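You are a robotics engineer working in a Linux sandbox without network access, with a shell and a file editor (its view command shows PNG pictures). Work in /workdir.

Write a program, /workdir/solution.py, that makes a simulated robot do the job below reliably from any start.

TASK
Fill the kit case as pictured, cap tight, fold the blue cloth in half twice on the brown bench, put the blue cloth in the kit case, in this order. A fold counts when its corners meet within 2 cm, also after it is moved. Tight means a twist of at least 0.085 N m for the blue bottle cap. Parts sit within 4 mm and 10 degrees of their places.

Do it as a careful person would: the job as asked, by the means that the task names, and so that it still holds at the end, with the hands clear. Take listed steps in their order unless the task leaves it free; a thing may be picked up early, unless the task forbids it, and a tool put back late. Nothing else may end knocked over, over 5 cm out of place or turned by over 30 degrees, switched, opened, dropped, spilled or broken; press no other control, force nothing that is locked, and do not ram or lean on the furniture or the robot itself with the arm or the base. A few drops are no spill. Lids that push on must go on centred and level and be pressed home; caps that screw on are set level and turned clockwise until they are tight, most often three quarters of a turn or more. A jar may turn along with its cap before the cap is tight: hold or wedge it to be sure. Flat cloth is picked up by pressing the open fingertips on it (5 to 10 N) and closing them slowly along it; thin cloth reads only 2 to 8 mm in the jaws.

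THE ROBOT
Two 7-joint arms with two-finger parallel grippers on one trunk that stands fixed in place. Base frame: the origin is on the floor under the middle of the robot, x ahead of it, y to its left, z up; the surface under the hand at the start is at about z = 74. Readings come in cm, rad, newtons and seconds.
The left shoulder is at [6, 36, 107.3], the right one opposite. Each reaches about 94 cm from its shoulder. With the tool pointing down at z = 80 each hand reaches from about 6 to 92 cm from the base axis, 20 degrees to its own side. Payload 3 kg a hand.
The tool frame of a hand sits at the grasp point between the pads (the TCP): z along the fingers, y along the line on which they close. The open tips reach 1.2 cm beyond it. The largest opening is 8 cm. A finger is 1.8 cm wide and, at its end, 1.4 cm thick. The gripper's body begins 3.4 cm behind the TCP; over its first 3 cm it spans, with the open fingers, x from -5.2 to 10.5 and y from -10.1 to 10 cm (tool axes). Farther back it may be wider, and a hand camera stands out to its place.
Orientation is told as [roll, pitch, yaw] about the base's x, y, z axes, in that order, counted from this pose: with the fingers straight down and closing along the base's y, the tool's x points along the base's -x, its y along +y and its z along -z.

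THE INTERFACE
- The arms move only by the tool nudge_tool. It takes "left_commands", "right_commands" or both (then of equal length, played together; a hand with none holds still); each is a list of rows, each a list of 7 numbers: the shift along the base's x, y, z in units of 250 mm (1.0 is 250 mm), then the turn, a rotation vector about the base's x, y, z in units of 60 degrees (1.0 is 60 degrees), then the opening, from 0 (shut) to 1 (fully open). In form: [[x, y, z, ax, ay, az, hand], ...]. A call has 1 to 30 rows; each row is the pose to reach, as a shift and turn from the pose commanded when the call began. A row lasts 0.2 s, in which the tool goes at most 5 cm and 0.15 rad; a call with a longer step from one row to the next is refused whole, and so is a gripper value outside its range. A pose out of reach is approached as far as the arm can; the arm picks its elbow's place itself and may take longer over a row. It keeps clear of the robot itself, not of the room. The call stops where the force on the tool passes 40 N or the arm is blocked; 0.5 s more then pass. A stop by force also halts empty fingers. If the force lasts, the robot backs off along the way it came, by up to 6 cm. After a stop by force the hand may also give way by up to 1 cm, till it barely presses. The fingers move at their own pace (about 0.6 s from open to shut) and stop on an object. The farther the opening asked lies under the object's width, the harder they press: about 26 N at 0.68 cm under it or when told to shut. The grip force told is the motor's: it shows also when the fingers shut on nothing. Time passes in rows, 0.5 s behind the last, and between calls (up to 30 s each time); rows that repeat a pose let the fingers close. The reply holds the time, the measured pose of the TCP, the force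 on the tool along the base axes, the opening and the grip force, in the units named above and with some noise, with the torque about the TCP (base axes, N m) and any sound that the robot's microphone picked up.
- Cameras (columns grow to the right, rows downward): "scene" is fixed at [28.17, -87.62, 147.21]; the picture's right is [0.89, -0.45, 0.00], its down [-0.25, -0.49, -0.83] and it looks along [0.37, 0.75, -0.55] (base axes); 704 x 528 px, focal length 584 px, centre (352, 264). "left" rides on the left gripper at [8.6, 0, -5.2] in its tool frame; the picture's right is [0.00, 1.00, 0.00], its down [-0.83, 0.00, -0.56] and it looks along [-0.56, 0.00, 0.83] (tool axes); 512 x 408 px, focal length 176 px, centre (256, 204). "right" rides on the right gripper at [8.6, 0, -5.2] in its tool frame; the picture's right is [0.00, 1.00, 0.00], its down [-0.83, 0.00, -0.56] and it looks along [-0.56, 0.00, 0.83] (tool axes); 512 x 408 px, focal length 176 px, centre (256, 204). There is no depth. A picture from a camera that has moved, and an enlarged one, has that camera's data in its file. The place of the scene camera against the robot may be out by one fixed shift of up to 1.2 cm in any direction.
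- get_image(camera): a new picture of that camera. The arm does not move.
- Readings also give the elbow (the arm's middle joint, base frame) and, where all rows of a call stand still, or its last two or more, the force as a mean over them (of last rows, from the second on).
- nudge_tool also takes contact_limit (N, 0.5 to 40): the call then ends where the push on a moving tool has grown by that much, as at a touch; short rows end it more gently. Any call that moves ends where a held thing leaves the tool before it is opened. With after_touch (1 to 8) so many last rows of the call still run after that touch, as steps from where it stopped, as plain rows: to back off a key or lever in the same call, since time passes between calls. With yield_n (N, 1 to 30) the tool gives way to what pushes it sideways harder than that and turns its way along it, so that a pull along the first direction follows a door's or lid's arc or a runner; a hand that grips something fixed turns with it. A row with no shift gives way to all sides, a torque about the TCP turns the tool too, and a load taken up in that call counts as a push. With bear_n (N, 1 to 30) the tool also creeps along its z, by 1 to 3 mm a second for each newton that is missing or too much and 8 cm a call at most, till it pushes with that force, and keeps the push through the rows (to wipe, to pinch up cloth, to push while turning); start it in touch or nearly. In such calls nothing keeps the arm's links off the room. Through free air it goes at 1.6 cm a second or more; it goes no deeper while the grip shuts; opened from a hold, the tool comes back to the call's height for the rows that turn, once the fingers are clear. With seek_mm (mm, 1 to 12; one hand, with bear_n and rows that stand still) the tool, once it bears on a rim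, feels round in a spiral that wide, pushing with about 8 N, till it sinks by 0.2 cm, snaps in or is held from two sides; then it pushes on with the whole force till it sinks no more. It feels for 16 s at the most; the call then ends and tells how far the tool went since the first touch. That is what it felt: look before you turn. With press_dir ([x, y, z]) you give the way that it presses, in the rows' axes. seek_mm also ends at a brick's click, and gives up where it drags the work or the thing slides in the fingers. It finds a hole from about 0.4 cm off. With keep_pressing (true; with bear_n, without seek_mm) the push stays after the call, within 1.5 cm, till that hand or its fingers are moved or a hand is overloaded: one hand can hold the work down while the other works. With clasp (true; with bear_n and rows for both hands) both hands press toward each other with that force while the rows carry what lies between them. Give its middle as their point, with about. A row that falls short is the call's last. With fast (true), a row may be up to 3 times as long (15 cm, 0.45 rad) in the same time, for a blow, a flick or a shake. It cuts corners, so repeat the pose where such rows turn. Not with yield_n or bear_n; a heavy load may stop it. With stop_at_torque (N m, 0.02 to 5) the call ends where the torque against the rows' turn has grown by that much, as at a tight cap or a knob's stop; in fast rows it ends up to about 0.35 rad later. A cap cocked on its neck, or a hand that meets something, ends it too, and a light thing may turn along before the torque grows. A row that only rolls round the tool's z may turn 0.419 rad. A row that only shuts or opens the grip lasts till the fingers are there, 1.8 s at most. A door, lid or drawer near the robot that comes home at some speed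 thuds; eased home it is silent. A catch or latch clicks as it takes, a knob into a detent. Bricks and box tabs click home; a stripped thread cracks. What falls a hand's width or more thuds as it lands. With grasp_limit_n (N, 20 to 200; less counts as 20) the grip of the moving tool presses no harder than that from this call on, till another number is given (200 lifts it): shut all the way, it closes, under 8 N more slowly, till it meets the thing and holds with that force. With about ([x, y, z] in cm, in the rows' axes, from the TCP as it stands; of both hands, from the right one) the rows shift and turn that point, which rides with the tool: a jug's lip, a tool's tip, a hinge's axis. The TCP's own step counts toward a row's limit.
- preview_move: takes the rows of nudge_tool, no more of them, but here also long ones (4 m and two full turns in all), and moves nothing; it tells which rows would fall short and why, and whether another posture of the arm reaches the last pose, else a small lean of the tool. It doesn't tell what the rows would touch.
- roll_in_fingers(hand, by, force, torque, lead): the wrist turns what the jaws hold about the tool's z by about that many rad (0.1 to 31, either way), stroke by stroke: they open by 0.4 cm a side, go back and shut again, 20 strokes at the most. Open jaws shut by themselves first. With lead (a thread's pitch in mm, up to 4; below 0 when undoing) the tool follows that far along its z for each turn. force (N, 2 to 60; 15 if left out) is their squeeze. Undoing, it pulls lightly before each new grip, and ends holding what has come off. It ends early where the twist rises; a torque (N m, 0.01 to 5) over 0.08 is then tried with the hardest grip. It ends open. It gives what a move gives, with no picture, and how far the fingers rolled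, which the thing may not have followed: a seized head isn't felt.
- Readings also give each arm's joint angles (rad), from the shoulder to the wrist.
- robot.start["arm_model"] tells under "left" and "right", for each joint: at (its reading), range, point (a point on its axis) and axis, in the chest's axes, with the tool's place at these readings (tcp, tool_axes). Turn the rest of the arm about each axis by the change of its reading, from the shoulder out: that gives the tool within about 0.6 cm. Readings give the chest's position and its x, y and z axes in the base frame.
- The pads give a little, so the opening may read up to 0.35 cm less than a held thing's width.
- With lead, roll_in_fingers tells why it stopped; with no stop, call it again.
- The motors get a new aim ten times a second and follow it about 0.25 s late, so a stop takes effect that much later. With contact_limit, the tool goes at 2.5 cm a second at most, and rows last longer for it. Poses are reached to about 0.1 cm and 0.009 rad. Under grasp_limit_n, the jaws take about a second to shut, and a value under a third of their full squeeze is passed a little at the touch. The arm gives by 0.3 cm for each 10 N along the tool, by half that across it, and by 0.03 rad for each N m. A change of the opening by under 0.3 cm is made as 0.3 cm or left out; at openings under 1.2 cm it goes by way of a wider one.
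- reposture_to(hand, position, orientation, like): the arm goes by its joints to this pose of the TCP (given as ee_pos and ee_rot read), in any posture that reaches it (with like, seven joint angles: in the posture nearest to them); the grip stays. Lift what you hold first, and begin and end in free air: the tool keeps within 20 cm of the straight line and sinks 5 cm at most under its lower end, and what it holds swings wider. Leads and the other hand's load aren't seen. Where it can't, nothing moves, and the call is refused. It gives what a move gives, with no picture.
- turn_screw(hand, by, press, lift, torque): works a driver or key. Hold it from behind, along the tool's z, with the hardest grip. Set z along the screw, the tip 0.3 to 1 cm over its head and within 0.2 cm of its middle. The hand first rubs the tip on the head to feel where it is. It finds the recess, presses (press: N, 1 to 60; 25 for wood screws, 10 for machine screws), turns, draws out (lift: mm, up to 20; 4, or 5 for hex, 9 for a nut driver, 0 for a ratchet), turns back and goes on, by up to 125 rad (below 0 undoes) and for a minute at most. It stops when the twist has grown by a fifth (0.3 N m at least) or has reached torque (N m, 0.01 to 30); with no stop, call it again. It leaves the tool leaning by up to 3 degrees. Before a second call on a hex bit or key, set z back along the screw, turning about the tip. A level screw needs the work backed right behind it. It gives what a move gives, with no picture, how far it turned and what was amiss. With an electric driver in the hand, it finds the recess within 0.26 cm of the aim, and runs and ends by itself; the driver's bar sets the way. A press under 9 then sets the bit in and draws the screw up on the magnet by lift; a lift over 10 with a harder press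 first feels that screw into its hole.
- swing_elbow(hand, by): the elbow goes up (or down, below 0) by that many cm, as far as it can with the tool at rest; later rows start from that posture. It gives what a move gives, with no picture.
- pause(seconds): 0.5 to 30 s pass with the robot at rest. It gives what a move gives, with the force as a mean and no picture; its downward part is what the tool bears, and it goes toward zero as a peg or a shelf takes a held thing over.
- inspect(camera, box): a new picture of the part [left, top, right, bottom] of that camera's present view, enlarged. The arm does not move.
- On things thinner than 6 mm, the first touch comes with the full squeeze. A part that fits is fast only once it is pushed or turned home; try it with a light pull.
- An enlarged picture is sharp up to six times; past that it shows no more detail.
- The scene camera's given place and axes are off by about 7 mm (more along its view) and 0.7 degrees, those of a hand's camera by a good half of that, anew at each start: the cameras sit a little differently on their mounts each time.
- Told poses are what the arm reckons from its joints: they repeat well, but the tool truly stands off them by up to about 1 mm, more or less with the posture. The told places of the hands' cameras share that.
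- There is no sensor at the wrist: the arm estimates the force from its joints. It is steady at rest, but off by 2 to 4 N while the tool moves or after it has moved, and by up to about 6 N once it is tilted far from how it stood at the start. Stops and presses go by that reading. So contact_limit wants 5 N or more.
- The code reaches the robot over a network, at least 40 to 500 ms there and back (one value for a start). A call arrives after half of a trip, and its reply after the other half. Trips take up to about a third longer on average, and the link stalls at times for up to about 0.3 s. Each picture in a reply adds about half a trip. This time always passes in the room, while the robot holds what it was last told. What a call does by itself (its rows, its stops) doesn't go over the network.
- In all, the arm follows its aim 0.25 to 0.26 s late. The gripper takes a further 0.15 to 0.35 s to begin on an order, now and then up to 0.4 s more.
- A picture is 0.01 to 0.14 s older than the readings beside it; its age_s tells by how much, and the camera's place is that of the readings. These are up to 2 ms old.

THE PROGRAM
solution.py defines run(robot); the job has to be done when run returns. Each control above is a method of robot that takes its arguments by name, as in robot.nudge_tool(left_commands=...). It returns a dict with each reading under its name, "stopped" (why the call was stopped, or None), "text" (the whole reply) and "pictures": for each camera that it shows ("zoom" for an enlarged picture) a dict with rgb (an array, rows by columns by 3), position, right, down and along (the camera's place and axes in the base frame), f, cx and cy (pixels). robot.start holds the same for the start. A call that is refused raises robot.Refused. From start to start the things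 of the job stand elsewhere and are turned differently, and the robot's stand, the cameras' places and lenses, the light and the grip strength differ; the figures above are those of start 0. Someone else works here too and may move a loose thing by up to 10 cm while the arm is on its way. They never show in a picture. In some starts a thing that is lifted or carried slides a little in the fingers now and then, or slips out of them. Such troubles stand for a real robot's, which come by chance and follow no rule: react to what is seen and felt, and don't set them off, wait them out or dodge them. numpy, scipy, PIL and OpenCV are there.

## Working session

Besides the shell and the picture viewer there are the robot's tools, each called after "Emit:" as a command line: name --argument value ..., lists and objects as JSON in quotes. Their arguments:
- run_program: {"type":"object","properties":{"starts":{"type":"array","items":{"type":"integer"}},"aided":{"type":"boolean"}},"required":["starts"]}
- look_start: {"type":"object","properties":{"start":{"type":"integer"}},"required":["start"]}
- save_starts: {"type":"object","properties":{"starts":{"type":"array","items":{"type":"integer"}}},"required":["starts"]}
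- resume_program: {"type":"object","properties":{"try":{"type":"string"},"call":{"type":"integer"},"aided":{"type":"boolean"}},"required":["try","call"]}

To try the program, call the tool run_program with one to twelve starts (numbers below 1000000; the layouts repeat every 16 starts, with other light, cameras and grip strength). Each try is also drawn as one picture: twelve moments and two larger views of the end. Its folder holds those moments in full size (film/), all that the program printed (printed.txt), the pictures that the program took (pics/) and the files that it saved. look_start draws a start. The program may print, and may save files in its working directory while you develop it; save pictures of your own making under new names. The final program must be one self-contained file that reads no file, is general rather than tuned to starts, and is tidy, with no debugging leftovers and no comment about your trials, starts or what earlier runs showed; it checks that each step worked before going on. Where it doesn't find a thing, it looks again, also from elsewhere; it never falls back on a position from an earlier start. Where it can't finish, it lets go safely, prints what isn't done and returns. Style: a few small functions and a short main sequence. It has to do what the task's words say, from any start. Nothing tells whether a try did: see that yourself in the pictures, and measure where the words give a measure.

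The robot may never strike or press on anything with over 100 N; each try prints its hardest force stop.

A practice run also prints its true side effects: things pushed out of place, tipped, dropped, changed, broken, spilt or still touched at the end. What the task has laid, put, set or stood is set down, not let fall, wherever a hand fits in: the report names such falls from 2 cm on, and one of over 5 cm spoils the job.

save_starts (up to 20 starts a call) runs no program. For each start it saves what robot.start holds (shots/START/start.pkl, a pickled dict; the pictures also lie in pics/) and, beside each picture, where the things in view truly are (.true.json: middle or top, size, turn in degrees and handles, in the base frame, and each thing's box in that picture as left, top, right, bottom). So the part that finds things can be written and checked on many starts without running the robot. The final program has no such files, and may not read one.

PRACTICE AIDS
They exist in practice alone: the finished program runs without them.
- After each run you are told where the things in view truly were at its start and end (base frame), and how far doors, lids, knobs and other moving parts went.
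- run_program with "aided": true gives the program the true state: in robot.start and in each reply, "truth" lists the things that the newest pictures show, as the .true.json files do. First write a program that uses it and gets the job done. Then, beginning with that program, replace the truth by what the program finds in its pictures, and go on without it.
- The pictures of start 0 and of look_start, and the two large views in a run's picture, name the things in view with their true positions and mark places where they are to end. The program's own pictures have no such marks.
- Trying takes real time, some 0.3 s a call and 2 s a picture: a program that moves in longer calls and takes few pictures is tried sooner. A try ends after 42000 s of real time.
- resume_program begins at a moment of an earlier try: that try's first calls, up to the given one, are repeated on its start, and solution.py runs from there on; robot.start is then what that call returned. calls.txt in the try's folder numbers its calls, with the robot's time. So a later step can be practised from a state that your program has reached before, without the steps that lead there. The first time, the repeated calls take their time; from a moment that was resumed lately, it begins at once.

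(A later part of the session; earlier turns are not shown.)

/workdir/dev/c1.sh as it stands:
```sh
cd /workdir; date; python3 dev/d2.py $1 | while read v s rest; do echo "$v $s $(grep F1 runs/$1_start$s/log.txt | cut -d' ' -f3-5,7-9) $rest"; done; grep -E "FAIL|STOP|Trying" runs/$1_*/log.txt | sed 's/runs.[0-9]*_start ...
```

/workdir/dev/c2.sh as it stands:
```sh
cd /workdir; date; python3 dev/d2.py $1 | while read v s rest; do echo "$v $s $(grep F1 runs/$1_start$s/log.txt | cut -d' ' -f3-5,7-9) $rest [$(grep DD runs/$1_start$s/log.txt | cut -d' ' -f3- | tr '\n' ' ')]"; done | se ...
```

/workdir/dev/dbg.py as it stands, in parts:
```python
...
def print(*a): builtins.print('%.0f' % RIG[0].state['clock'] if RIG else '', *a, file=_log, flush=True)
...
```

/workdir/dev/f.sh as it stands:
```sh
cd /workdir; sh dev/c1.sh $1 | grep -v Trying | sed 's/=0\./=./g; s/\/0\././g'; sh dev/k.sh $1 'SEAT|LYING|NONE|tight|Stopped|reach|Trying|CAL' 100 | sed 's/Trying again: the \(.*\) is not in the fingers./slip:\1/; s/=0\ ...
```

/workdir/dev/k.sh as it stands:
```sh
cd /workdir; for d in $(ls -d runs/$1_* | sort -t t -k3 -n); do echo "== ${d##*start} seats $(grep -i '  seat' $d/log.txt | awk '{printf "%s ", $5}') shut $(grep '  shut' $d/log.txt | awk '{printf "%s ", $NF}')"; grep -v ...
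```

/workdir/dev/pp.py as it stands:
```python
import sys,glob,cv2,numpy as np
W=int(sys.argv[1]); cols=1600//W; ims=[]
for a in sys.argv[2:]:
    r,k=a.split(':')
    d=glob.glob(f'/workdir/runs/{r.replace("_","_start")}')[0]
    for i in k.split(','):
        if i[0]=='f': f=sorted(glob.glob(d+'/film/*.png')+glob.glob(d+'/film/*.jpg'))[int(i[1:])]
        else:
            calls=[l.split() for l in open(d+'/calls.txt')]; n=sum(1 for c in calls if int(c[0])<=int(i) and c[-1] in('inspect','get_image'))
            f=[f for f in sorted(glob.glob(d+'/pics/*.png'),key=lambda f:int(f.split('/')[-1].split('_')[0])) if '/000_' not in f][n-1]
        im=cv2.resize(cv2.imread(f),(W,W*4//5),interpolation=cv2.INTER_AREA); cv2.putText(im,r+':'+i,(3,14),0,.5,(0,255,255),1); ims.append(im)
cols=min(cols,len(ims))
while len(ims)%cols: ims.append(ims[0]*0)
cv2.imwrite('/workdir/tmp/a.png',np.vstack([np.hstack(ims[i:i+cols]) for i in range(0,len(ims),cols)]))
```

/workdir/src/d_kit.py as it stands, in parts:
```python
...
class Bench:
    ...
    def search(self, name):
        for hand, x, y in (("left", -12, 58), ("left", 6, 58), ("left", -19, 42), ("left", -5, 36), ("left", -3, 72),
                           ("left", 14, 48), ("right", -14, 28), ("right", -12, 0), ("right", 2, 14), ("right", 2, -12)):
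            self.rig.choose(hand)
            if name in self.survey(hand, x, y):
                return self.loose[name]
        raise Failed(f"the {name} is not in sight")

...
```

Emit:
run_program --starts '[336,337,338,339,341,342,343,344,345,346,347,350]' --aided true

```text
start 336: the program ran to its end; ended at 722 s after 378 calls; force stops 0; side effects: none; picture: runs/193_start336/film.png
truly, at the start (base frame, cm): silver dip bottle middle [71.6, 45.4, 77.6], turned 162.0 degrees; red polish pot middle [42.6, 40.7, 76.1], turned 57.0 degrees; round brush middle [70.7, 36.9, 79.2], turned 89.0 degrees; blue bottle cap middle [42.3, 31.1, 74.8], turned 29.0 degrees; white pot lid middle [52.5, 33.1, 74.5], turned 79.0 degrees; blue cloth middle [51.8, 6.5, 74.0], its own corners [[35.5, 21.6, 74.1], [36.8, -8.7, 74.1], [67.1, -8.0, 74.1], [65.9, 22.3, 74.1]], 100% lying open; brown bench top [64.0, 8.0, 74.0], turned -90.0 degrees; kit case top [46.0, -22.0, 74.4], turned -90.0 degrees; kit case middle [49.0, -22.0, 75.5], turned -90.0 degrees; care kit leaflet middle [84.4, -3.9, 87.3], turned -85.0 degrees; brush block middle [70.7, 36.9, 75.2], turned -91.0 degrees
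truly, at the end (base frame, cm): silver dip bottle middle [59.7, -15.6, 78.0], turned -151.0 degrees; red polish pot middle [59.5, -22.7, 76.5], turned 41.0 degrees; round brush middle [59.6, -29.1, 79.1], turned 78.0 degrees; blue bottle cap middle [59.7, -15.6, 81.0], turned 130.0 degrees; white pot lid middle [59.5, -22.7, 78.5], turned 74.0 degrees; blue cloth middle [45.8, -22.8, 75.0], its own corners [[38.3, -15.8, 74.6], [39.1, -15.9, 75.0], [39.4, -15.0, 75.1], [39.0, -15.7, 74.5]], 24% lying open; brown bench top [64.0, 8.0, 74.0], turned -90.0 degrees; kit case top [46.2, -22.0, 74.4], turned -90.0 degrees; kit case middle [49.2, -22.0, 75.5], turned -90.0 degrees; care kit leaflet middle [84.4, -3.9, 87.3], turned -85.0 degrees; brush block middle [70.7, 36.9, 75.2], turned -91.0 degrees

start 337: the program ran to its end; ended at 768 s after 389 calls; force stops 0; side effects: none; picture: runs/193_start337/film.png
truly, at the start (base frame, cm): silver dip bottle middle [55.4, 30.1, 77.6], turned 78.0 degrees; red polish pot middle [65.5, 22.0, 76.1], turned 85.0 degrees; round brush middle [71.9, 18.4, 79.2], turned 70.0 degrees; blue bottle cap middle [52.2, 22.5, 74.8], turned 43.0 degrees; white pot lid middle [76.3, 31.2, 74.5], turned -166.0 degrees; blue cloth middle [60.6, -1.2, 74.0], its own corners [[44.3, 13.9, 74.1], [45.5, -16.3, 74.1], [75.9, -15.7, 74.1], [74.7, 14.5, 74.1]], 100% lying open; brown bench top [79.0, -2.0, 74.0], turned -90.0 degrees; kit case top [61.0, -32.0, 74.4], turned -90.0 degrees; brush block middle [71.9, 18.4, 75.2], turned -110.0 degrees; kit case middle [64.0, -32.0, 75.5], turned -90.0 degrees
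truly, at the end (base frame, cm): silver dip bottle middle [74.7, -25.4, 78.0], turned 54.0 degrees; red polish pot middle [74.7, -32.5, 76.5], turned 116.0 degrees; round brush middle [74.5, -39.0, 79.1], turned 87.0 degrees; blue bottle cap middle [74.7, -25.4, 81.0], turned -124.0 degrees; white pot lid middle [74.7, -32.5, 78.5], turned -166.0 degrees; blue cloth middle [60.8, -32.1, 75.0], its own corners [[54.6, -24.0, 74.6], [54.8, -24.3, 75.1], [54.2, -24.6, 75.1], [55.7, -24.0, 74.6]], 26% lying open; brown bench top [79.0, -2.0, 74.0], turned -90.0 degrees; kit case top [61.1, -32.0, 74.4], turned -90.0 degrees; kit case middle [64.1, -32.0, 75.5], turned -90.0 degrees

start 338: the program ran to its end; ended at 741 s after 432 calls; force stops 0; side effects: none; picture: runs/193_start338/film.png
truly, at the start (base frame, cm): silver dip bottle middle [42.5, 35.9, 77.6], turned 15.0 degrees; red polish pot middle [39.1, 20.5, 76.1], turned -105.0 degrees; round brush middle [58.3, 29.7, 79.2], turned 72.0 degrees; blue bottle cap middle [45.2, 17.8, 74.8], turned 147.0 degrees; white pot lid middle [51.2, 25.2, 74.5], turned -174.0 degrees; blue cloth middle [47.2, -3.1, 74.0], its own corners [[30.1, 11.1, 74.1], [33.0, -19.0, 74.1], [63.3, -16.7, 74.1], [60.4, 13.4, 74.1]], 100% lying open; brown bench top [59.0, -2.0, 74.0], turned -90.0 degrees; kit case top [41.0, -32.0, 74.4], turned -90.0 degrees; brush block middle [58.3, 29.7, 75.2], turned -108.0 degrees; kit case middle [44.0, -32.0, 75.5], turned -90.0 degrees; care kit leaflet middle [77.0, 8.0, 87.3], turned -101.0 degrees
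truly, at the end (base frame, cm): silver dip bottle middle [54.8, -25.7, 78.0], turned -21.0 degrees; red polish pot middle [54.6, -32.9, 76.5], turned -96.0 degrees; round brush middle [54.6, -39.3, 79.1], turned 66.0 degrees; blue bottle cap middle [54.8, -25.7, 81.0], turned -125.0 degrees; white pot lid middle [54.6, -32.9, 78.5], turned -173.0 degrees; blue cloth middle [40.9, -32.5, 74.9], its own corners [[34.4, -24.6, 74.5], [34.8, -24.8, 74.7], [34.2, -25.3, 75.1], [34.7, -24.4, 74.5]], 26% lying open; brown bench top [59.0, -2.0, 74.0], turned -90.0 degrees; kit case top [41.2, -32.1, 74.4], turned -91.0 degrees; kit case middle [44.2, -32.2, 75.5], turned -91.0 degrees; brush block middle [58.3, 29.8, 75.2], turned -108.0 degrees

start 339: the program ran to its end; ended at 743 s after 404 calls; force stops 0; side effects: none; picture: runs/193_start339/film.png
truly, at the start (base frame, cm): silver dip bottle middle [39.7, 26.0, 77.6], turned 147.0 degrees; red polish pot middle [69.7, 16.3, 76.2], turned 85.0 degrees; round brush middle [51.9, 34.3, 79.2], turned 119.0 degrees; blue bottle cap middle [64.9, 40.7, 74.8], turned 70.0 degrees; white pot lid middle [40.7, 39.2, 74.5], turned 68.0 degrees; blue cloth middle [57.2, 5.3, 74.0], its own corners [[40.7, 20.2, 74.1], [42.4, -10.0, 74.1], [72.7, -9.0, 74.1], [71.1, 21.2, 74.1]], 100% lying open; brown bench top [64.0, 3.0, 74.0], turned -90.0 degrees; kit case top [46.0, -27.0, 74.4], turned -90.0 degrees; brush block middle [51.9, 34.3, 75.2], turned -61.0 degrees; care kit leaflet middle [83.7, -9.0, 87.3], turned -94.0 degrees; kit case middle [49.0, -27.0, 75.5], turned -90.0 degrees
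truly, at the end (base frame, cm): silver dip bottle middle [59.5, -20.4, 78.0], turned 112.0 degrees; red polish pot middle [59.6, -27.6, 76.5], turned 110.0 degrees; round brush middle [59.6, -34.0, 79.1], turned 115.0 degrees; blue bottle cap middle [59.5, -20.4, 81.0], turned 165.0 degrees; white pot lid middle [59.6, -27.6, 78.5], turned 56.0 degrees; blue cloth middle [45.7, -27.8, 75.0], its own corners [[38.2, -21.0, 74.6], [38.6, -21.1, 74.9], [38.9, -20.5, 74.9], [38.7, -20.8, 74.5]], 24% lying open; brown bench top [64.0, 3.0, 74.0], turned -90.0 degrees; kit case top [46.1, -27.0, 74.4], turned -90.0 degrees; kit case middle [49.1, -27.0, 75.5], turned -90.0 degrees; brush block middle [51.9, 34.3, 75.2], turned -61.0 degrees; care kit leaflet middle [83.7, -9.0, 87.3], turned -94.0 degrees

start 341: the program ran to its end; ended at 705 s after 371 calls; force stops 0; side effects: none; picture: runs/193_start341/film.png
truly, at the start (base frame, cm): silver dip bottle middle [51.9, 21.5, 77.6], turned 180.0 degrees; red polish pot middle [71.7, 29.1, 76.1], turned -112.0 degrees; round brush middle [54.9, 28.1, 79.2], turned 83.0 degrees; blue bottle cap middle [68.2, 19.9, 74.8], turned -161.0 degrees; white pot lid middle [49.5, 36.3, 74.5], turned -71.0 degrees; blue cloth middle [60.0, -1.9, 74.0], its own corners [[43.7, 13.2, 74.1], [45.0, -17.1, 74.1], [75.3, -16.4, 74.1], [74.1, 13.9, 74.1]], 100% lying open; brown bench top [69.0, -2.0, 74.0], turned -90.0 degrees; kit case top [51.0, -32.0, 74.4], turned -90.0 degrees; kit case middle [54.0, -32.0, 75.5], turned -90.0 degrees; brush block middle [54.9, 28.1, 75.2], turned -97.0 degrees; care kit leaflet middle [88.3, 3.4, 87.3], turned -96.0 degrees
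truly, at the end (base frame, cm): silver dip bottle middle [64.7, -25.6, 78.0], turned 158.0 degrees; red polish pot middle [64.6, -32.6, 76.5], turned -115.0 degrees; round brush middle [64.7, -39.2, 79.1], turned 85.0 degrees; blue bottle cap middle [64.7, -25.6, 81.0], turned -27.0 degrees; white pot lid middle [64.6, -32.6, 78.5], turned -51.0 degrees; blue cloth middle [50.8, -32.7, 75.0], its own corners [[43.4, -25.7, 74.7], [44.1, -25.8, 75.1], [44.3, -25.3, 75.4], [43.6, -25.7, 74.6]], 24% lying open; brown bench top [69.0, -2.0, 74.0], turned -90.0 degrees; kit case top [51.2, -32.1, 74.4], turned -90.0 degrees; kit case middle [54.2, -32.1, 75.5], turned -90.0 degrees; brush block middle [54.9, 28.1, 75.2], turned -97.0 degrees

start 342: the program ran to its end; ended at 748 s after 346 calls; force stops 0; side effects: none; picture: runs/193_start342/film.png
truly, at the start (base frame, cm): silver dip bottle middle [42.4, 17.3, 77.6], turned 95.0 degrees; red polish pot middle [47.6, 25.9, 76.1], turned 19.0 degrees; round brush middle [65.8, 28.8, 79.2], turned 113.0 degrees; blue bottle cap middle [33.7, 19.5, 74.8], turned 112.0 degrees; white pot lid middle [74.7, 17.6, 74.5], turned -156.0 degrees; blue cloth middle [42.4, -1.1, 74.0], its own corners [[26.3, 14.2, 74.1], [27.2, -16.0, 74.1], [57.5, -15.8, 74.1], [56.7, 14.5, 74.1]], 100% lying open; brown bench top [59.0, -2.0, 74.0], turned -90.0 degrees; kit case top [41.0, -32.0, 74.4], turned -90.0 degrees; brush block middle [65.8, 28.8, 75.2], turned -67.0 degrees; kit case middle [44.0, -32.0, 75.5], turned -90.0 degrees; care kit leaflet middle [77.3, -9.7, 87.3], turned -85.0 degrees
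truly, at the end (base frame, cm): silver dip bottle middle [54.7, -25.4, 78.0], turned 71.0 degrees; red polish pot middle [54.6, -32.6, 76.5], turned 34.0 degrees; round brush middle [54.5, -39.0, 79.1], turned 102.0 degrees; blue bottle cap middle [54.7, -25.4, 81.0], turned -100.0 degrees; white pot lid middle [54.6, -32.6, 78.5], turned -116.0 degrees; blue cloth middle [41.1, -32.4, 75.0], its own corners [[34.0, -25.2, 74.6], [34.8, -25.2, 74.7], [34.0, -25.4, 74.8], [34.0, -25.0, 74.5]], 25% lying open; brown bench top [59.0, -2.0, 74.0], turned -90.0 degrees; kit case top [41.2, -32.0, 74.4], turned -90.0 degrees; kit case middle [44.2, -32.0, 75.5], turned -90.0 degrees; care kit leaflet middle [77.3, -9.7, 87.3], turned -85.0 degrees; brush block middle [65.8, 28.8, 75.2], turned -67.0 degrees

start 343: the program ran to its end; ended at 914 s after 432 calls; force stops 0; side effects: none; picture: runs/193_start343/film.png
truly, at the start (base frame, cm): silver dip bottle middle [37.9, 48.3, 77.6], turned 138.0 degrees; red polish pot middle [33.7, 35.4, 76.1], turned 39.0 degrees; round brush middle [58.9, 23.6, 79.2], turned 81.0 degrees; blue bottle cap middle [48.4, 21.5, 74.8], turned -63.0 degrees; white pot lid middle [31.5, 24.8, 74.5], turned -101.0 degrees; blue cloth middle [36.0, 3.5, 74.0], its own corners [[19.7, 18.6, 74.1], [20.9, -11.6, 74.1], [51.3, -11.0, 74.1], [50.1, 19.2, 74.1]], 100% lying open; brown bench top [54.0, 3.0, 74.0], turned -90.0 degrees; kit case top [36.0, -27.0, 74.4], turned -90.0 degrees; care kit leaflet middle [76.8, -5.4, 87.3], turned -91.0 degrees; brush block middle [58.9, 23.6, 75.2], turned -99.0 degrees; kit case middle [39.0, -27.0, 75.5], turned -90.0 degrees
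truly, at the end (base frame, cm): silver dip bottle middle [49.6, -20.6, 78.0], turned -20.0 degrees; red polish pot middle [49.6, -27.7, 76.5], turned 40.0 degrees; round brush middle [49.6, -34.1, 79.1], turned 75.0 degrees; blue bottle cap middle [49.6, -20.6, 81.0], turned 30.0 degrees; white pot lid middle [49.6, -27.7, 78.5], turned -99.0 degrees; blue cloth middle [35.8, -27.8, 75.0], its own corners [[27.7, -21.2, 74.6], [29.1, -20.9, 75.2], [29.3, -20.5, 75.3], [28.4, -21.1, 74.5]], 25% lying open; brown bench top [54.0, 3.0, 74.0], turned -90.0 degrees; kit case top [36.2, -27.1, 74.4], turned -90.0 degrees; kit case middle [39.2, -27.1, 75.5], turned -90.0 degrees; care kit leaflet middle [76.8, -5.4, 87.3], turned -91.0 degrees

start 344: the program ran to its end; ended at 641 s after 330 calls; force stops 0; side effects: none; picture: runs/193_start344/film.png
truly, at the start (base frame, cm): silver dip bottle middle [47.5, 26.4, 77.6], turned -97.0 degrees; red polish pot middle [53.3, 19.0, 76.1], turned 121.0 degrees; round brush middle [74.3, 18.1, 79.2], turned 71.0 degrees; blue bottle cap middle [42.1, 16.7, 74.8], turned 82.0 degrees; white pot lid middle [69.8, 35.3, 74.5], turned 95.0 degrees; blue cloth middle [56.9, -2.9, 74.0], its own corners [[41.0, 12.6, 74.1], [41.5, -17.7, 74.1], [71.9, -17.7, 74.1], [71.4, 12.5, 74.1]], 100% lying open; brown bench top [69.0, -2.0, 74.0], turned -90.0 degrees; kit case top [51.0, -32.0, 74.4], turned -90.0 degrees; kit case middle [54.0, -32.0, 75.5], turned -90.0 degrees; care kit leaflet middle [87.7, -13.6, 87.3], turned -102.0 degrees; brush block middle [74.3, 18.1, 75.2], turned -109.0 degrees
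truly, at the end (base frame, cm): silver dip bottle middle [64.7, -25.3, 78.0], turned -131.0 degrees; red polish pot middle [64.7, -32.4, 76.5], turned 141.0 degrees; round brush middle [64.6, -38.8, 79.1], turned 75.0 degrees; blue bottle cap middle [64.7, -25.3, 81.0], turned -100.0 degrees; white pot lid middle [64.7, -32.4, 78.5], turned 88.0 degrees; blue cloth middle [51.1, -32.7, 75.1], its own corners [[43.6, -25.8, 74.6], [44.2, -25.9, 75.2], [44.1, -25.8, 75.4], [44.3, -25.7, 74.5]], 24% lying open; brown bench top [69.0, -2.0, 74.0], turned -90.0 degrees; kit case top [51.2, -31.9, 74.4], turned -90.0 degrees; kit case middle [54.2, -31.9, 75.5], turned -90.0 degrees; care kit leaflet middle [87.7, -13.6, 87.3], turned -102.0 degrees

start 345: the program ran to its end; ended at 1273 s after 765 calls; force stops 0; side effects: none; picture: runs/193_start345/film.png
truly, at the start (base frame, cm): silver dip bottle middle [47.3, 23.5, 77.6], turned 160.0 degrees; red polish pot middle [38.3, 24.6, 76.1], turned -163.0 degrees; round brush middle [71.7, 18.7, 79.2], turned 104.0 degrees; blue bottle cap middle [56.7, 24.3, 74.8], turned -17.0 degrees; white pot lid middle [64.1, 21.4, 74.5], turned -71.0 degrees; blue cloth middle [57.1, -3.5, 74.0], its own corners [[39.9, 10.6, 74.1], [43.0, -19.5, 74.1], [73.3, -17.0, 74.1], [70.2, 13.1, 74.1]], 100% lying open; brown bench top [69.0, -2.0, 74.0], turned -90.0 degrees; kit case top [51.0, -32.0, 74.4], turned -90.0 degrees; kit case middle [54.0, -32.0, 75.5], turned -90.0 degrees; brush block middle [71.7, 18.7, 75.2], turned -76.0 degrees; care kit leaflet middle [88.0, 1.1, 87.3], turned -89.0 degrees
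truly, at the end (base frame, cm): silver dip bottle middle [64.6, -25.6, 78.0], turned 97.0 degrees; red polish pot middle [64.8, -32.5, 76.5], turned -165.0 degrees; round brush middle [64.6, -39.1, 79.1], turned 127.0 degrees; blue bottle cap middle [64.6, -25.6, 81.0], turned 108.0 degrees; white pot lid middle [64.8, -32.5, 78.5], turned -65.0 degrees; blue cloth middle [51.0, -32.4, 74.9], its own corners [[43.4, -26.0, 74.7], [43.9, -25.7, 74.8], [44.5, -24.9, 74.8], [43.8, -25.6, 74.5]], 25% lying open; brown bench top [69.0, -2.0, 74.0], turned -90.0 degrees; kit case top [51.2, -32.0, 74.4], turned -90.0 degrees; kit case middle [54.2, -32.0, 75.5], turned -90.0 degrees

start 346: the program ran to its end; ended at 738 s after 407 calls; force stops 0; side effects: none; picture: runs/193_start346/film.png
truly, at the start (base frame, cm): silver dip bottle middle [39.0, 36.8, 77.6], turned -144.0 degrees; red polish pot middle [48.9, 32.5, 76.1], turned -74.0 degrees; round brush middle [51.5, 39.3, 79.2], turned 96.0 degrees; blue bottle cap middle [42.9, 53.5, 74.8], turned 52.0 degrees; white pot lid middle [35.7, 28.7, 74.5], turned -115.0 degrees; blue cloth middle [53.0, 6.7, 74.0], its own corners [[36.9, 22.0, 74.1], [37.7, -8.2, 74.1], [68.1, -8.0, 74.1], [67.3, 22.2, 74.1]], 100% lying open; brown bench top [64.0, 8.0, 74.0], turned -90.0 degrees; kit case top [46.0, -22.0, 74.4], turned -90.0 degrees; brush block middle [51.5, 39.3, 75.2], turned -84.0 degrees; kit case middle [49.0, -22.0, 75.5], turned -90.0 degrees; care kit leaflet middle [82.1, 19.6, 87.3], turned -103.0 degrees
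truly, at the end (base frame, cm): silver dip bottle middle [59.6, -15.5, 78.0], turned -46.0 degrees; red polish pot middle [59.6, -22.6, 76.5], turned -103.0 degrees; round brush middle [59.5, -29.1, 79.1], turned 89.0 degrees; blue bottle cap middle [59.6, -15.5, 81.0], turned -27.0 degrees; white pot lid middle [59.6, -22.6, 78.5], turned -110.0 degrees; blue cloth middle [45.8, -24.4, 75.1], its own corners [[38.3, -17.4, 74.6], [38.7, -17.6, 75.3], [38.3, -18.9, 75.1], [38.2, -17.4, 74.5]], 24% lying open; brown bench top [64.0, 8.0, 74.0], turned -90.0 degrees; kit case top [46.1, -22.0, 74.4], turned -90.0 degrees; brush block middle [51.5, 39.3, 75.2], turned -84.0 degrees; care kit leaflet middle [82.1, 19.6, 87.3], turned -103.0 degrees; kit case middle [49.1, -22.0, 75.5], turned -90.0 degrees

start 347: the program ran to its end; ended at 743 s after 449 calls; force stops 0; side effects: none; picture: runs/193_start347/film.png
truly, at the start (base frame, cm): silver dip bottle middle [42.0, 29.3, 77.6], turned -95.0 degrees; red polish pot middle [34.4, 24.6, 76.1], turned -80.0 degrees; round brush middle [64.6, 17.7, 79.2], turned 72.0 degrees; blue bottle cap middle [47.8, 33.0, 74.8], turned 84.0 degrees; white pot lid middle [54.4, 28.5, 74.5], turned -67.0 degrees; blue cloth middle [46.6, -3.7, 74.0], its own corners [[29.9, 10.9, 74.1], [32.0, -19.3, 74.1], [62.3, -17.8, 74.1], [60.2, 12.4, 74.1]], 100% lying open; brown bench top [59.0, -2.0, 74.0], turned -90.0 degrees; kit case top [41.0, -32.0, 74.4], turned -90.0 degrees; care kit leaflet middle [78.2, -11.0, 87.3], turned -97.0 degrees; brush block middle [64.6, 17.7, 75.2], turned -108.0 degrees; kit case middle [44.0, -32.0, 75.5], turned -90.0 degrees
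truly, at the end (base frame, cm): silver dip bottle middle [54.5, -25.5, 78.0], turned -56.0 degrees; red polish pot middle [54.4, -32.7, 76.5], turned -74.0 degrees; round brush middle [54.6, -39.1, 79.1], turned 70.0 degrees; blue bottle cap middle [54.5, -25.5, 81.0], turned 22.0 degrees; white pot lid middle [54.4, -32.7, 78.5], turned -80.0 degrees; blue cloth middle [40.7, -34.5, 75.1], its own corners [[32.7, -28.6, 74.6], [33.4, -27.0, 75.3], [33.1, -28.3, 75.1], [33.8, -28.3, 74.5]], 25% lying open; brown bench top [59.0, -2.0, 74.0], turned -90.0 degrees; kit case top [41.0, -32.3, 74.4], turned -89.0 degrees; brush block middle [64.5, 17.7, 75.2], turned -108.0 degrees; care kit leaflet middle [78.2, -11.0, 87.3], turned -97.0 degrees; kit case middle [44.0, -32.2, 75.5], turned -89.0 degrees

start 350: the program ran to its end; ended at 683 s after 343 calls; force stops 1, the hardest at 40 N; side effects: none; picture: runs/193_start350/film.png
truly, at the start (base frame, cm): silver dip bottle middle [62.8, 29.0, 77.6], turned -15.0 degrees; red polish pot middle [58.5, 36.8, 76.1], turned 176.0 degrees; round brush middle [51.1, 27.1, 79.2], turned 98.0 degrees; blue bottle cap middle [31.4, 29.9, 74.8], turned -59.0 degrees; white pot lid middle [40.1, 24.7, 74.5], turned -43.0 degrees; blue cloth middle [43.3, 0.8, 74.0], its own corners [[28.4, 17.2, 74.1], [27.0, -13.0, 74.1], [57.3, -15.0, 74.1], [58.7, 15.2, 74.1]], 100% lying open; brown bench top [54.0, -2.0, 74.0], turned -90.0 degrees; kit case top [36.0, -32.0, 74.4], turned -90.0 degrees; care kit leaflet middle [70.1, -4.0, 87.3], turned -90.0 degrees; brush block middle [51.1, 27.1, 75.2], turned -82.0 degrees
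truly, at the end (base frame, cm): silver dip bottle middle [49.5, -25.5, 78.0], turned -157.0 degrees; red polish pot middle [49.5, -32.6, 76.5], turned 162.0 degrees; round brush middle [49.5, -39.1, 79.1], turned 80.0 degrees; blue bottle cap middle [49.5, -25.5, 81.0], turned -46.0 degrees; white pot lid middle [49.5, -32.6, 78.5], turned -4.0 degrees; blue cloth middle [36.0, -32.4, 75.0], its own corners [[29.2, -24.8, 74.7], [29.7, -25.2, 75.1], [29.2, -25.3, 75.3], [29.2, -24.7, 74.6]], 25% lying open; brown bench top [54.0, -2.0, 74.0], turned -90.0 degrees; kit case top [36.1, -32.0, 74.4], turned -90.0 degrees; kit case middle [39.1, -32.1, 75.5], turned -90.0 degrees; brush block middle [51.1, 27.1, 75.2], turned -82.0 degrees; care kit leaflet middle [70.1, -4.0, 87.3], turned -90.0 degrees
```

```bash
cd /workdir; sh dev/c2.sh 193 | head -13; sh dev/f.sh 193 | tail -13
```

```text
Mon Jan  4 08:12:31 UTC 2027
- 336 L -8 -6 R 11 1 B -10 -7 -12|-4 -1 -8 =1.7 C -7 1 -4|-3 -4 -16 =1.8 t1.2/.15=.53 t0.6/.27=.53 s1.5 .1 > -7 1 4|-1 -2 7 =1.4 [88 83 86 79 ]
- 337 L -5 -5 R 7 3 B -7 -6 -9|-3 3 -4 =1.3 C -12 -10 -17|-3 -6 -18 =2.5 t1.4/.13=.46 t0.6/.24=.61 s1.6 .6 > -11 -9 -15|0 -3 -6 =1.7 [86 83 89 82 ]
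- 338 L 1 -1 R 7 4 B -2 -2 -4|0 3 -4 =.9 C -2 2 -2|-3 -4 -16 =1.7 t1.4/.18=.37 t1.0/.21=.71 s1.7 1.1 1.0 > -3 1 -5|-2 -3 -9 =1.2 > -3 1 -5|-2 -4 -9 =1.2 > -3 1 -5|-2 -4 -9 =1.2 [87 87 90 83 ]
- 339 L -6 -5 R 8 1 B -8 -6 -9|-3 3 -5 =1.3 C -5 -1 0|-2 -4 -15 =1.6 t1.3/.11=.46 t0.7/.24=.51 s1.4 .3 > -5 -1 2|-2 -3 3 =.9 [85 82 88 80 ]
- 341 L 2 -1 R 5 6 B -1 -3 -5|2 0 -7 =1.3 C -1 6 2|-1 -3 -15 =1.7 t1.4/.14=.3 t0.7/.27=.39 s1.6 .2 > -2 5 7|0 -1 4 =1.2 [87 89 87 80 ]
- 342 L 6 -2 R 5 9 B 0 -5 -6|1 -1 -5 =1.0 C 1 9 1|-2 -2 -15 =1.6 t1.5/.19=.44 t0.4/.21=.4 s1.4 .4 > 0 8 0|-2 -2 -4 =.8 [87 88 86 82 ]
- 343 L -5 -5 R 7 4 B -8 -5 -9|-3 2 -5 =1.4 C -6 7 5|-2 0 -11 =1.5 t1.2/.10=.43 t0.7/.23=.38 s1.2 .1 > -7 7 9|-1 2 6 =1.9 [86 83 88 81 ]
- 344 L -2 -3 R 5 6 B -6 -4 -6|0 5 -3 =.9 C -7 -1 -4|-1 -2 -15 =1.8 t1.6/.12=.28 t0.7/.22=.36 s1.5 .3 > -7 -1 -2|-1 -2 -1 =.9 [85 84 90 81 ]
- 345 L -2 -6 R 4 5 B -5 -7 -8|-2 0 -4 =1.2 C -4 1 4|-4 -2 -11 =1.3 t1.5/.02=.31 t1.2/.20=.56 s1.1 .2 > -4 1 7|-4 -1 7 =1.6 [87 85 87 83 ]
- 346 L 5 0 R 5 6 B 0 -6 -7|4 -3 -6 =1.5 C 1 5 1|0 -2 -15 =1.6 t1.5/.19=.41 t0.6/.34=.38 s1.5 [87 91 84 81 ]
- 347 L -9 -6 R 13 0 B -11 -8 -12|-4 8 -2 =1.5 C -11 -4 -6|-2 14 1 =1.9 t1.5/.02=.36 t0.6/.29=.38 s1.3 [84 80 92 82 ]
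- 350 L 6 -3 R 10 7 B 0 0 -5|-1 -3 -6 =1.1 C -1 6 0|-1 -5 -16 =1.7 t1.6/.14=.46 t0.5/.26=.38 s1.6 .5 > 0 5 0|-1 -5 -6 =.9 [89 88 86 83 ]

336 1 5 1 1 1 t0.6.17=.24 t0.6.14=.2 ; SEAT cap True 5 [83.04 83.04 82.17] [ 0.13 -0.13] 1.14
337 1 3 1 1 1 t0.8.14=.23 t0.5.12=.22 ; slip:lid
338 1 3 7 2 1 1 t0.7.12=.22 t0.5.19=.22 ; SEAT pot False 7 [80.61 80.65 80.56] [ 0.01 -0.03] 0.66
339 1 5 3 1 1 t0.1.18=.24 t0.4.12=.22 ; slip:cap; SEAT cap True 5 [82.97 82.99 82.11] [0.03 0.03] 1.16
341 1 7 1 1 1 t0.7.16=.21 t0.3.16=.24 ; slip:cap; SEAT cap True 7 [82.96 82.97 82.06] [ 0.08 -0.19] 1.16
342 1 1 1 2 1 t0.5.10=.2 t0.5.18=.22 ; slip:lid
343 1 1 1 1 1 t0.5.17=.22 t0.6.10=.2 ; slip:bottle; locate #81 right bottle [0.22 3.63] 84 LYING -95; locate #91 left bottle [0.58 3.64] -97 LYING -98; tight False [ 49.67 -20.41 81.37]; tight False [ 49.69 -20.33 81.53]
344 1 2 1 2 3 t0.6.12=.22 t0.6.15=.2 
345 1 5 1 30 1 6 t0.4.15=.2 t0.4.06=.21 ; slip:bottle; locate #66 right bottle [-0.46 3.63] 97 LYING -83; locate #75 left bottle [-0.43 3.6 ] -83 LYING -84; slip:bottle; SEAT cap True 5 [83.12 83.12 82.2 ] [ 0.09 -0.09] 1.15; SEAT lid False 30 [80.44 79.98 80.46] [-0.05 0.17] 0.89; SEAT brush True 6 [83.17 83.27 80.88] [0.22 0. ] 0.99; Trying again: the cloth does not lie flat.; Trying again: the cloth does not lie flat.
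346 1 5 1 3 1 t0.6.18=.23 t0.5.18=.23 ; SEAT cap True 5 [82.99 83.03 82.12] [0.03 0.06] 1.17; tight False [ 59.68 -15.45 81.45]; Trying again: the fingers cannot get at the cloth.; Stopped, as the cloth does not lie as it should. Not done: putting the cloth in the case.
347 1 12 1 1 1 t0.5.16=.18 t0.3.11=.22 ; SEAT cap True 12 [83.03 83.05 82.17] [0.03 0.02] 1.12; tight False [ 54.66 -25.37 81.48]; tight False [ 54.7 -25.34 81.51]; tight False [ 54.64 -25.48 81.58]; Trying again: the fingers cannot get at the cloth.; Stopped, as the cloth does not lie as it should. Not done: putting the cloth in the case.
350 1 1 1 1 1 t0.4.16=.19 t0.5.15=.19 ; tight False [ 49.64 -25.54 81.45]
```

```bash
cd /workdir; for p in bottle cap pot lid brush; do echo -n "$p: "; cat runs/1[0-9][0-9]_*/log.txt 2>/dev/null | grep -i " seat $p " | tail -70 | awk '{print $4 $5}' | sed 's/True//' | sort -n | uniq -c | awk '{printf "%s×%s ",$2,$1}'; echo; done; grep -B3 -A2 "STOP.*force" runs/193_start350/log.txt | cut -c1-170; sed -n '/locate.*lid/,/LAY/p' runs/193_start345/log.txt | cut -c1-170;  grep -B1 -A4 "SEAT pot" runs/193_start338/log.txt | cut -c1-170
```

```text
bottle: 1×68 
cap: 1×22 2×11 3×17 5×8 7×4 8×3 10×1 12×2 
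pot: False7×2 1×58 2×2 3×6 5×1 7×1 
lid: False30×2 1×55 2×9 3×1 8×1 29×1 
brush: False0×1 1×42 2×9 3×3 4×1 5×3 6×1 8×4 9×1 10×1 11×1 14×1 
130   seat bottle True 1 [78.82] [0.06 0.12] 0.61
150 locate #77 right cap [-0.02 -0.05] 88 
180   seat cap True 1 [82.16] [ 0.06 -0.09] 1.13
200 STOP #105 stopped in row 21 (right hand): the force on the tool passed its limit at 40 N (the readings are from after the stop); the command
223   tight False [ 49.64 -25.54  81.45]
263 locate #136 left pot [ 0.01 -0.04] 5 
525 locate #285 left lid [-0.1   0.05] 5 
563 locate #306 right lid [-0.04 -0.06] 70 
588   HOLD #320 lid [ 0.34 -0.05 -0.  ] -0.3333333333333335 true [ 0.02 -0.06  0.34] 0
633   HOLD #369 lid [ 0.33 -0.02  0.  ] -2.0 true [-0.02  0.02  0.33] 2
762   SEAT lid False 30 [80.44 79.98 80.46] [-0.05  0.17] 0.89
774   HOLD #512 lid [ 0.37  0.01 -0.  ] -2.3333333333333335 true [-0.06 -0.05  0.38] 2
787   NOT PACKED lid [47.1, 15.3, 74.5] tilt 0 yaw -83.0
792 locate #522 right lid [-0.05 -0.01] 71 
821   seat lid True 1 [79.48] [0.22 0.09] 0.87
821   #540 heard: snap
851 locate #554 left brush [-0.07  0.  ] -9 
888 locate #574 right brush [-0.04  0.03] 71 
945   SEAT brush True 6 [83.17 83.27 80.88] [0.22 0.  ] 0.99
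973   shut #635 right t0.4/0.15=0.2
989   shut #642 left t0.4/0.06=0.21
1019 Trying again: the cloth does not lie flat.
1045   shut #665 right t0.7/0.13=0.2
1061   shut #672 left t0.4/0.10=0.21
1090 Trying again: the cloth does not lie flat.
1116   shut #695 right t0.5/0.14=0.2
1132   shut #702 left t0.5/0.08=0.22
1143 LAY 441 138 428 -165
298   HOLD #201 pot [ 0.27 -0.02  0.  ] -7.0 true [ 0.17 -0.07 -0.05] 8
298   SEAT pot False 7 [80.61 80.65 80.56] [ 0.01 -0.03] 0.66
310   HOLD #206 pot [0.26 0.01 0.  ] -7.666666666666667 true [ 0.13 -0.02 -0.06] 8
322   NOT PACKED pot [37.0, 25.8, 76.1] tilt 0 yaw -100.0
327 locate #214 right pot [0.03 0.03] 83 
364   seat pot True 2 [80.67 78.39] [ 0.06 -0.14] 0.66
```

```bash
cd /workdir; awk '$1>642 && $1<712 && /inspect/{printf "%s ",$1}' runs/193_start345/calls.txt; python3 dev/pp.py 265 193_345:646,647,676,677,706,707; cp tmp/a.png tmp/b.png; python3 dev/pp.py 265 193_345:657,687 193_346:f10,f11 193_347:f10,f11;  python3 -c "
import cv2,numpy as np
cv2.imwrite('tmp/a.png',np.vstack([cv2.imread('tmp/b.png'),cv2.imread('tmp/a.png')]))"
```

```text
646 647 656 658 660 667 676 677 686 688 690 697 706 707 
```

View /workdir/tmp/a.png

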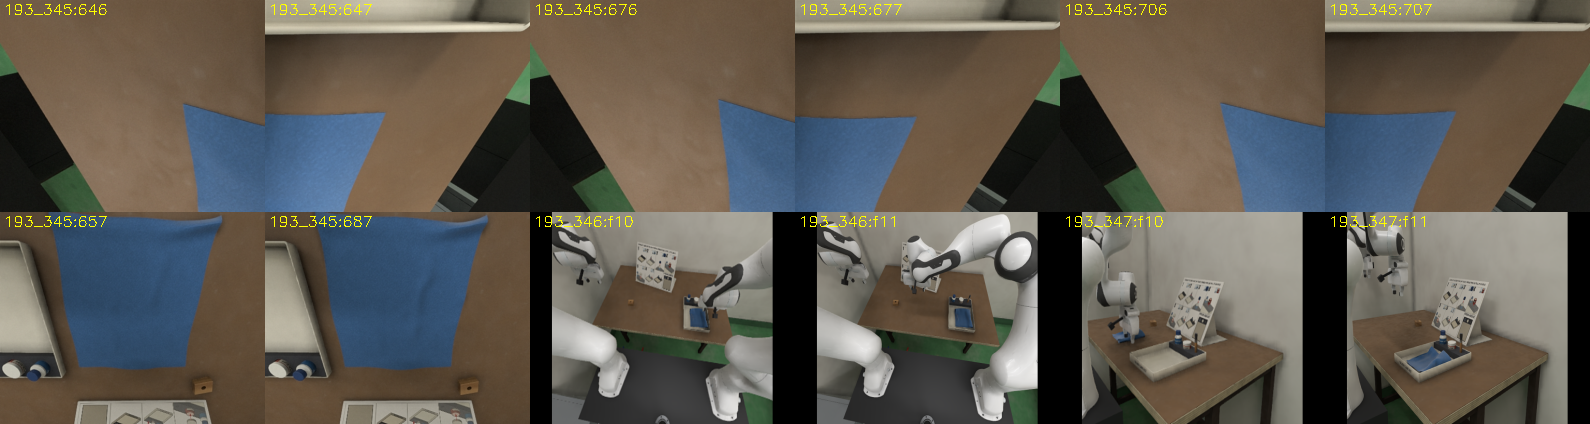

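```bash
cd /workdir; python3 - <<'E'
import glob,re,numpy as np
rows=[]
for r in (183,184,186,193):
  R=[]
  for d in sorted(glob.glob(f'runs/{r}_*')):
    L=open(d+'/log.txt').read()
    a=[int(x) for x in re.findall(r'LAY (.*)',L)[-1].split()]; f=re.search(r'F1 L (\S+) (\S+) \S+ R (\S+) (\S+)',L); f=[int(x) for x in f.groups()]
    if d.endswith('183_start3'): continue
    m=re.search(r'held (\S+) (\S+) \S+ \| (\S+) (\S+)',L); h=[int(x) for x in m.groups()] if m else [0]*4
    m=re.search(r'seen (\S+) (\S+) \| (\S+) (\S+)',L); s=[int(x) for x in m.groups()] if m else [0]*4
    R.append([f[0]-f[2],(f[1]+f[3])/2,(f[0]+f[2])/2,a[0]-a[2],h[1]+h[3],s[1]+s[3],int(d.split('start')[1])%16])
  R=np.array(R,float); R[:,:6]-=R[:,:6].mean(0); rows+=list(R)
R=np.array(rows); print(np.corrcoef(R[:,:6].T).round(2), R.std(0).round(1))
for l in range(16): print(l,R[R[:,6]==l][:,0].round(0),R[R[:,6]==l][:,3].round(0))
E
```

```text
[[ 1.    0.9   0.61 -0.51 -0.03  0.21]
 [ 0.9   1.    0.57 -0.48 -0.01  0.18]
 [ 0.61  0.57  1.   -0.38 -0.15  0.15]
 [-0.51 -0.48 -0.38  1.    0.   -0.04]
 [-0.03 -0.01 -0.15  0.    1.   -0.17]
 [ 0.21  0.18  0.15 -0.04 -0.17  1.  ]] [5.3 1.8 2.1 5.3 1.2 0.7 4.4]
0 [ -6.   8.   2. -10.] [ 1. -1. -1.  5.]
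1 [ -4. -16.   1.  -3.] [-6.  6. -3. -1.]
2 [-3.  2.  3.] [ 1.  3. -9.]
3 [-0. -5.] [0. 5.]
4 [ 4.  2. -2. -2.] [ 4. -5.  8. -6.]
5 [2. 4. 6.] [-2.  3. -4.]
6 [ 5. -4. 10.] [-9.  5. -9.]
7 [-2.  4. -3.] [-4. -5.  9.]
8 [-4. -2.  2.] [9. 9. 2.]
9 [-3. -2.  3.] [ 2. -6.  5.]
10 [5. 5. 2. 9.] [-0. -3. -2. -9.]
11 [  1. -13.] [6. 8.]
12 [-4. -8.  2.] [-7.  6.  3.]
13 [-0. -2.  5.] [-1. -6.  3.]
14 [-4.  5.] [ 3. -7.]
15 [4.] [-3.]
```

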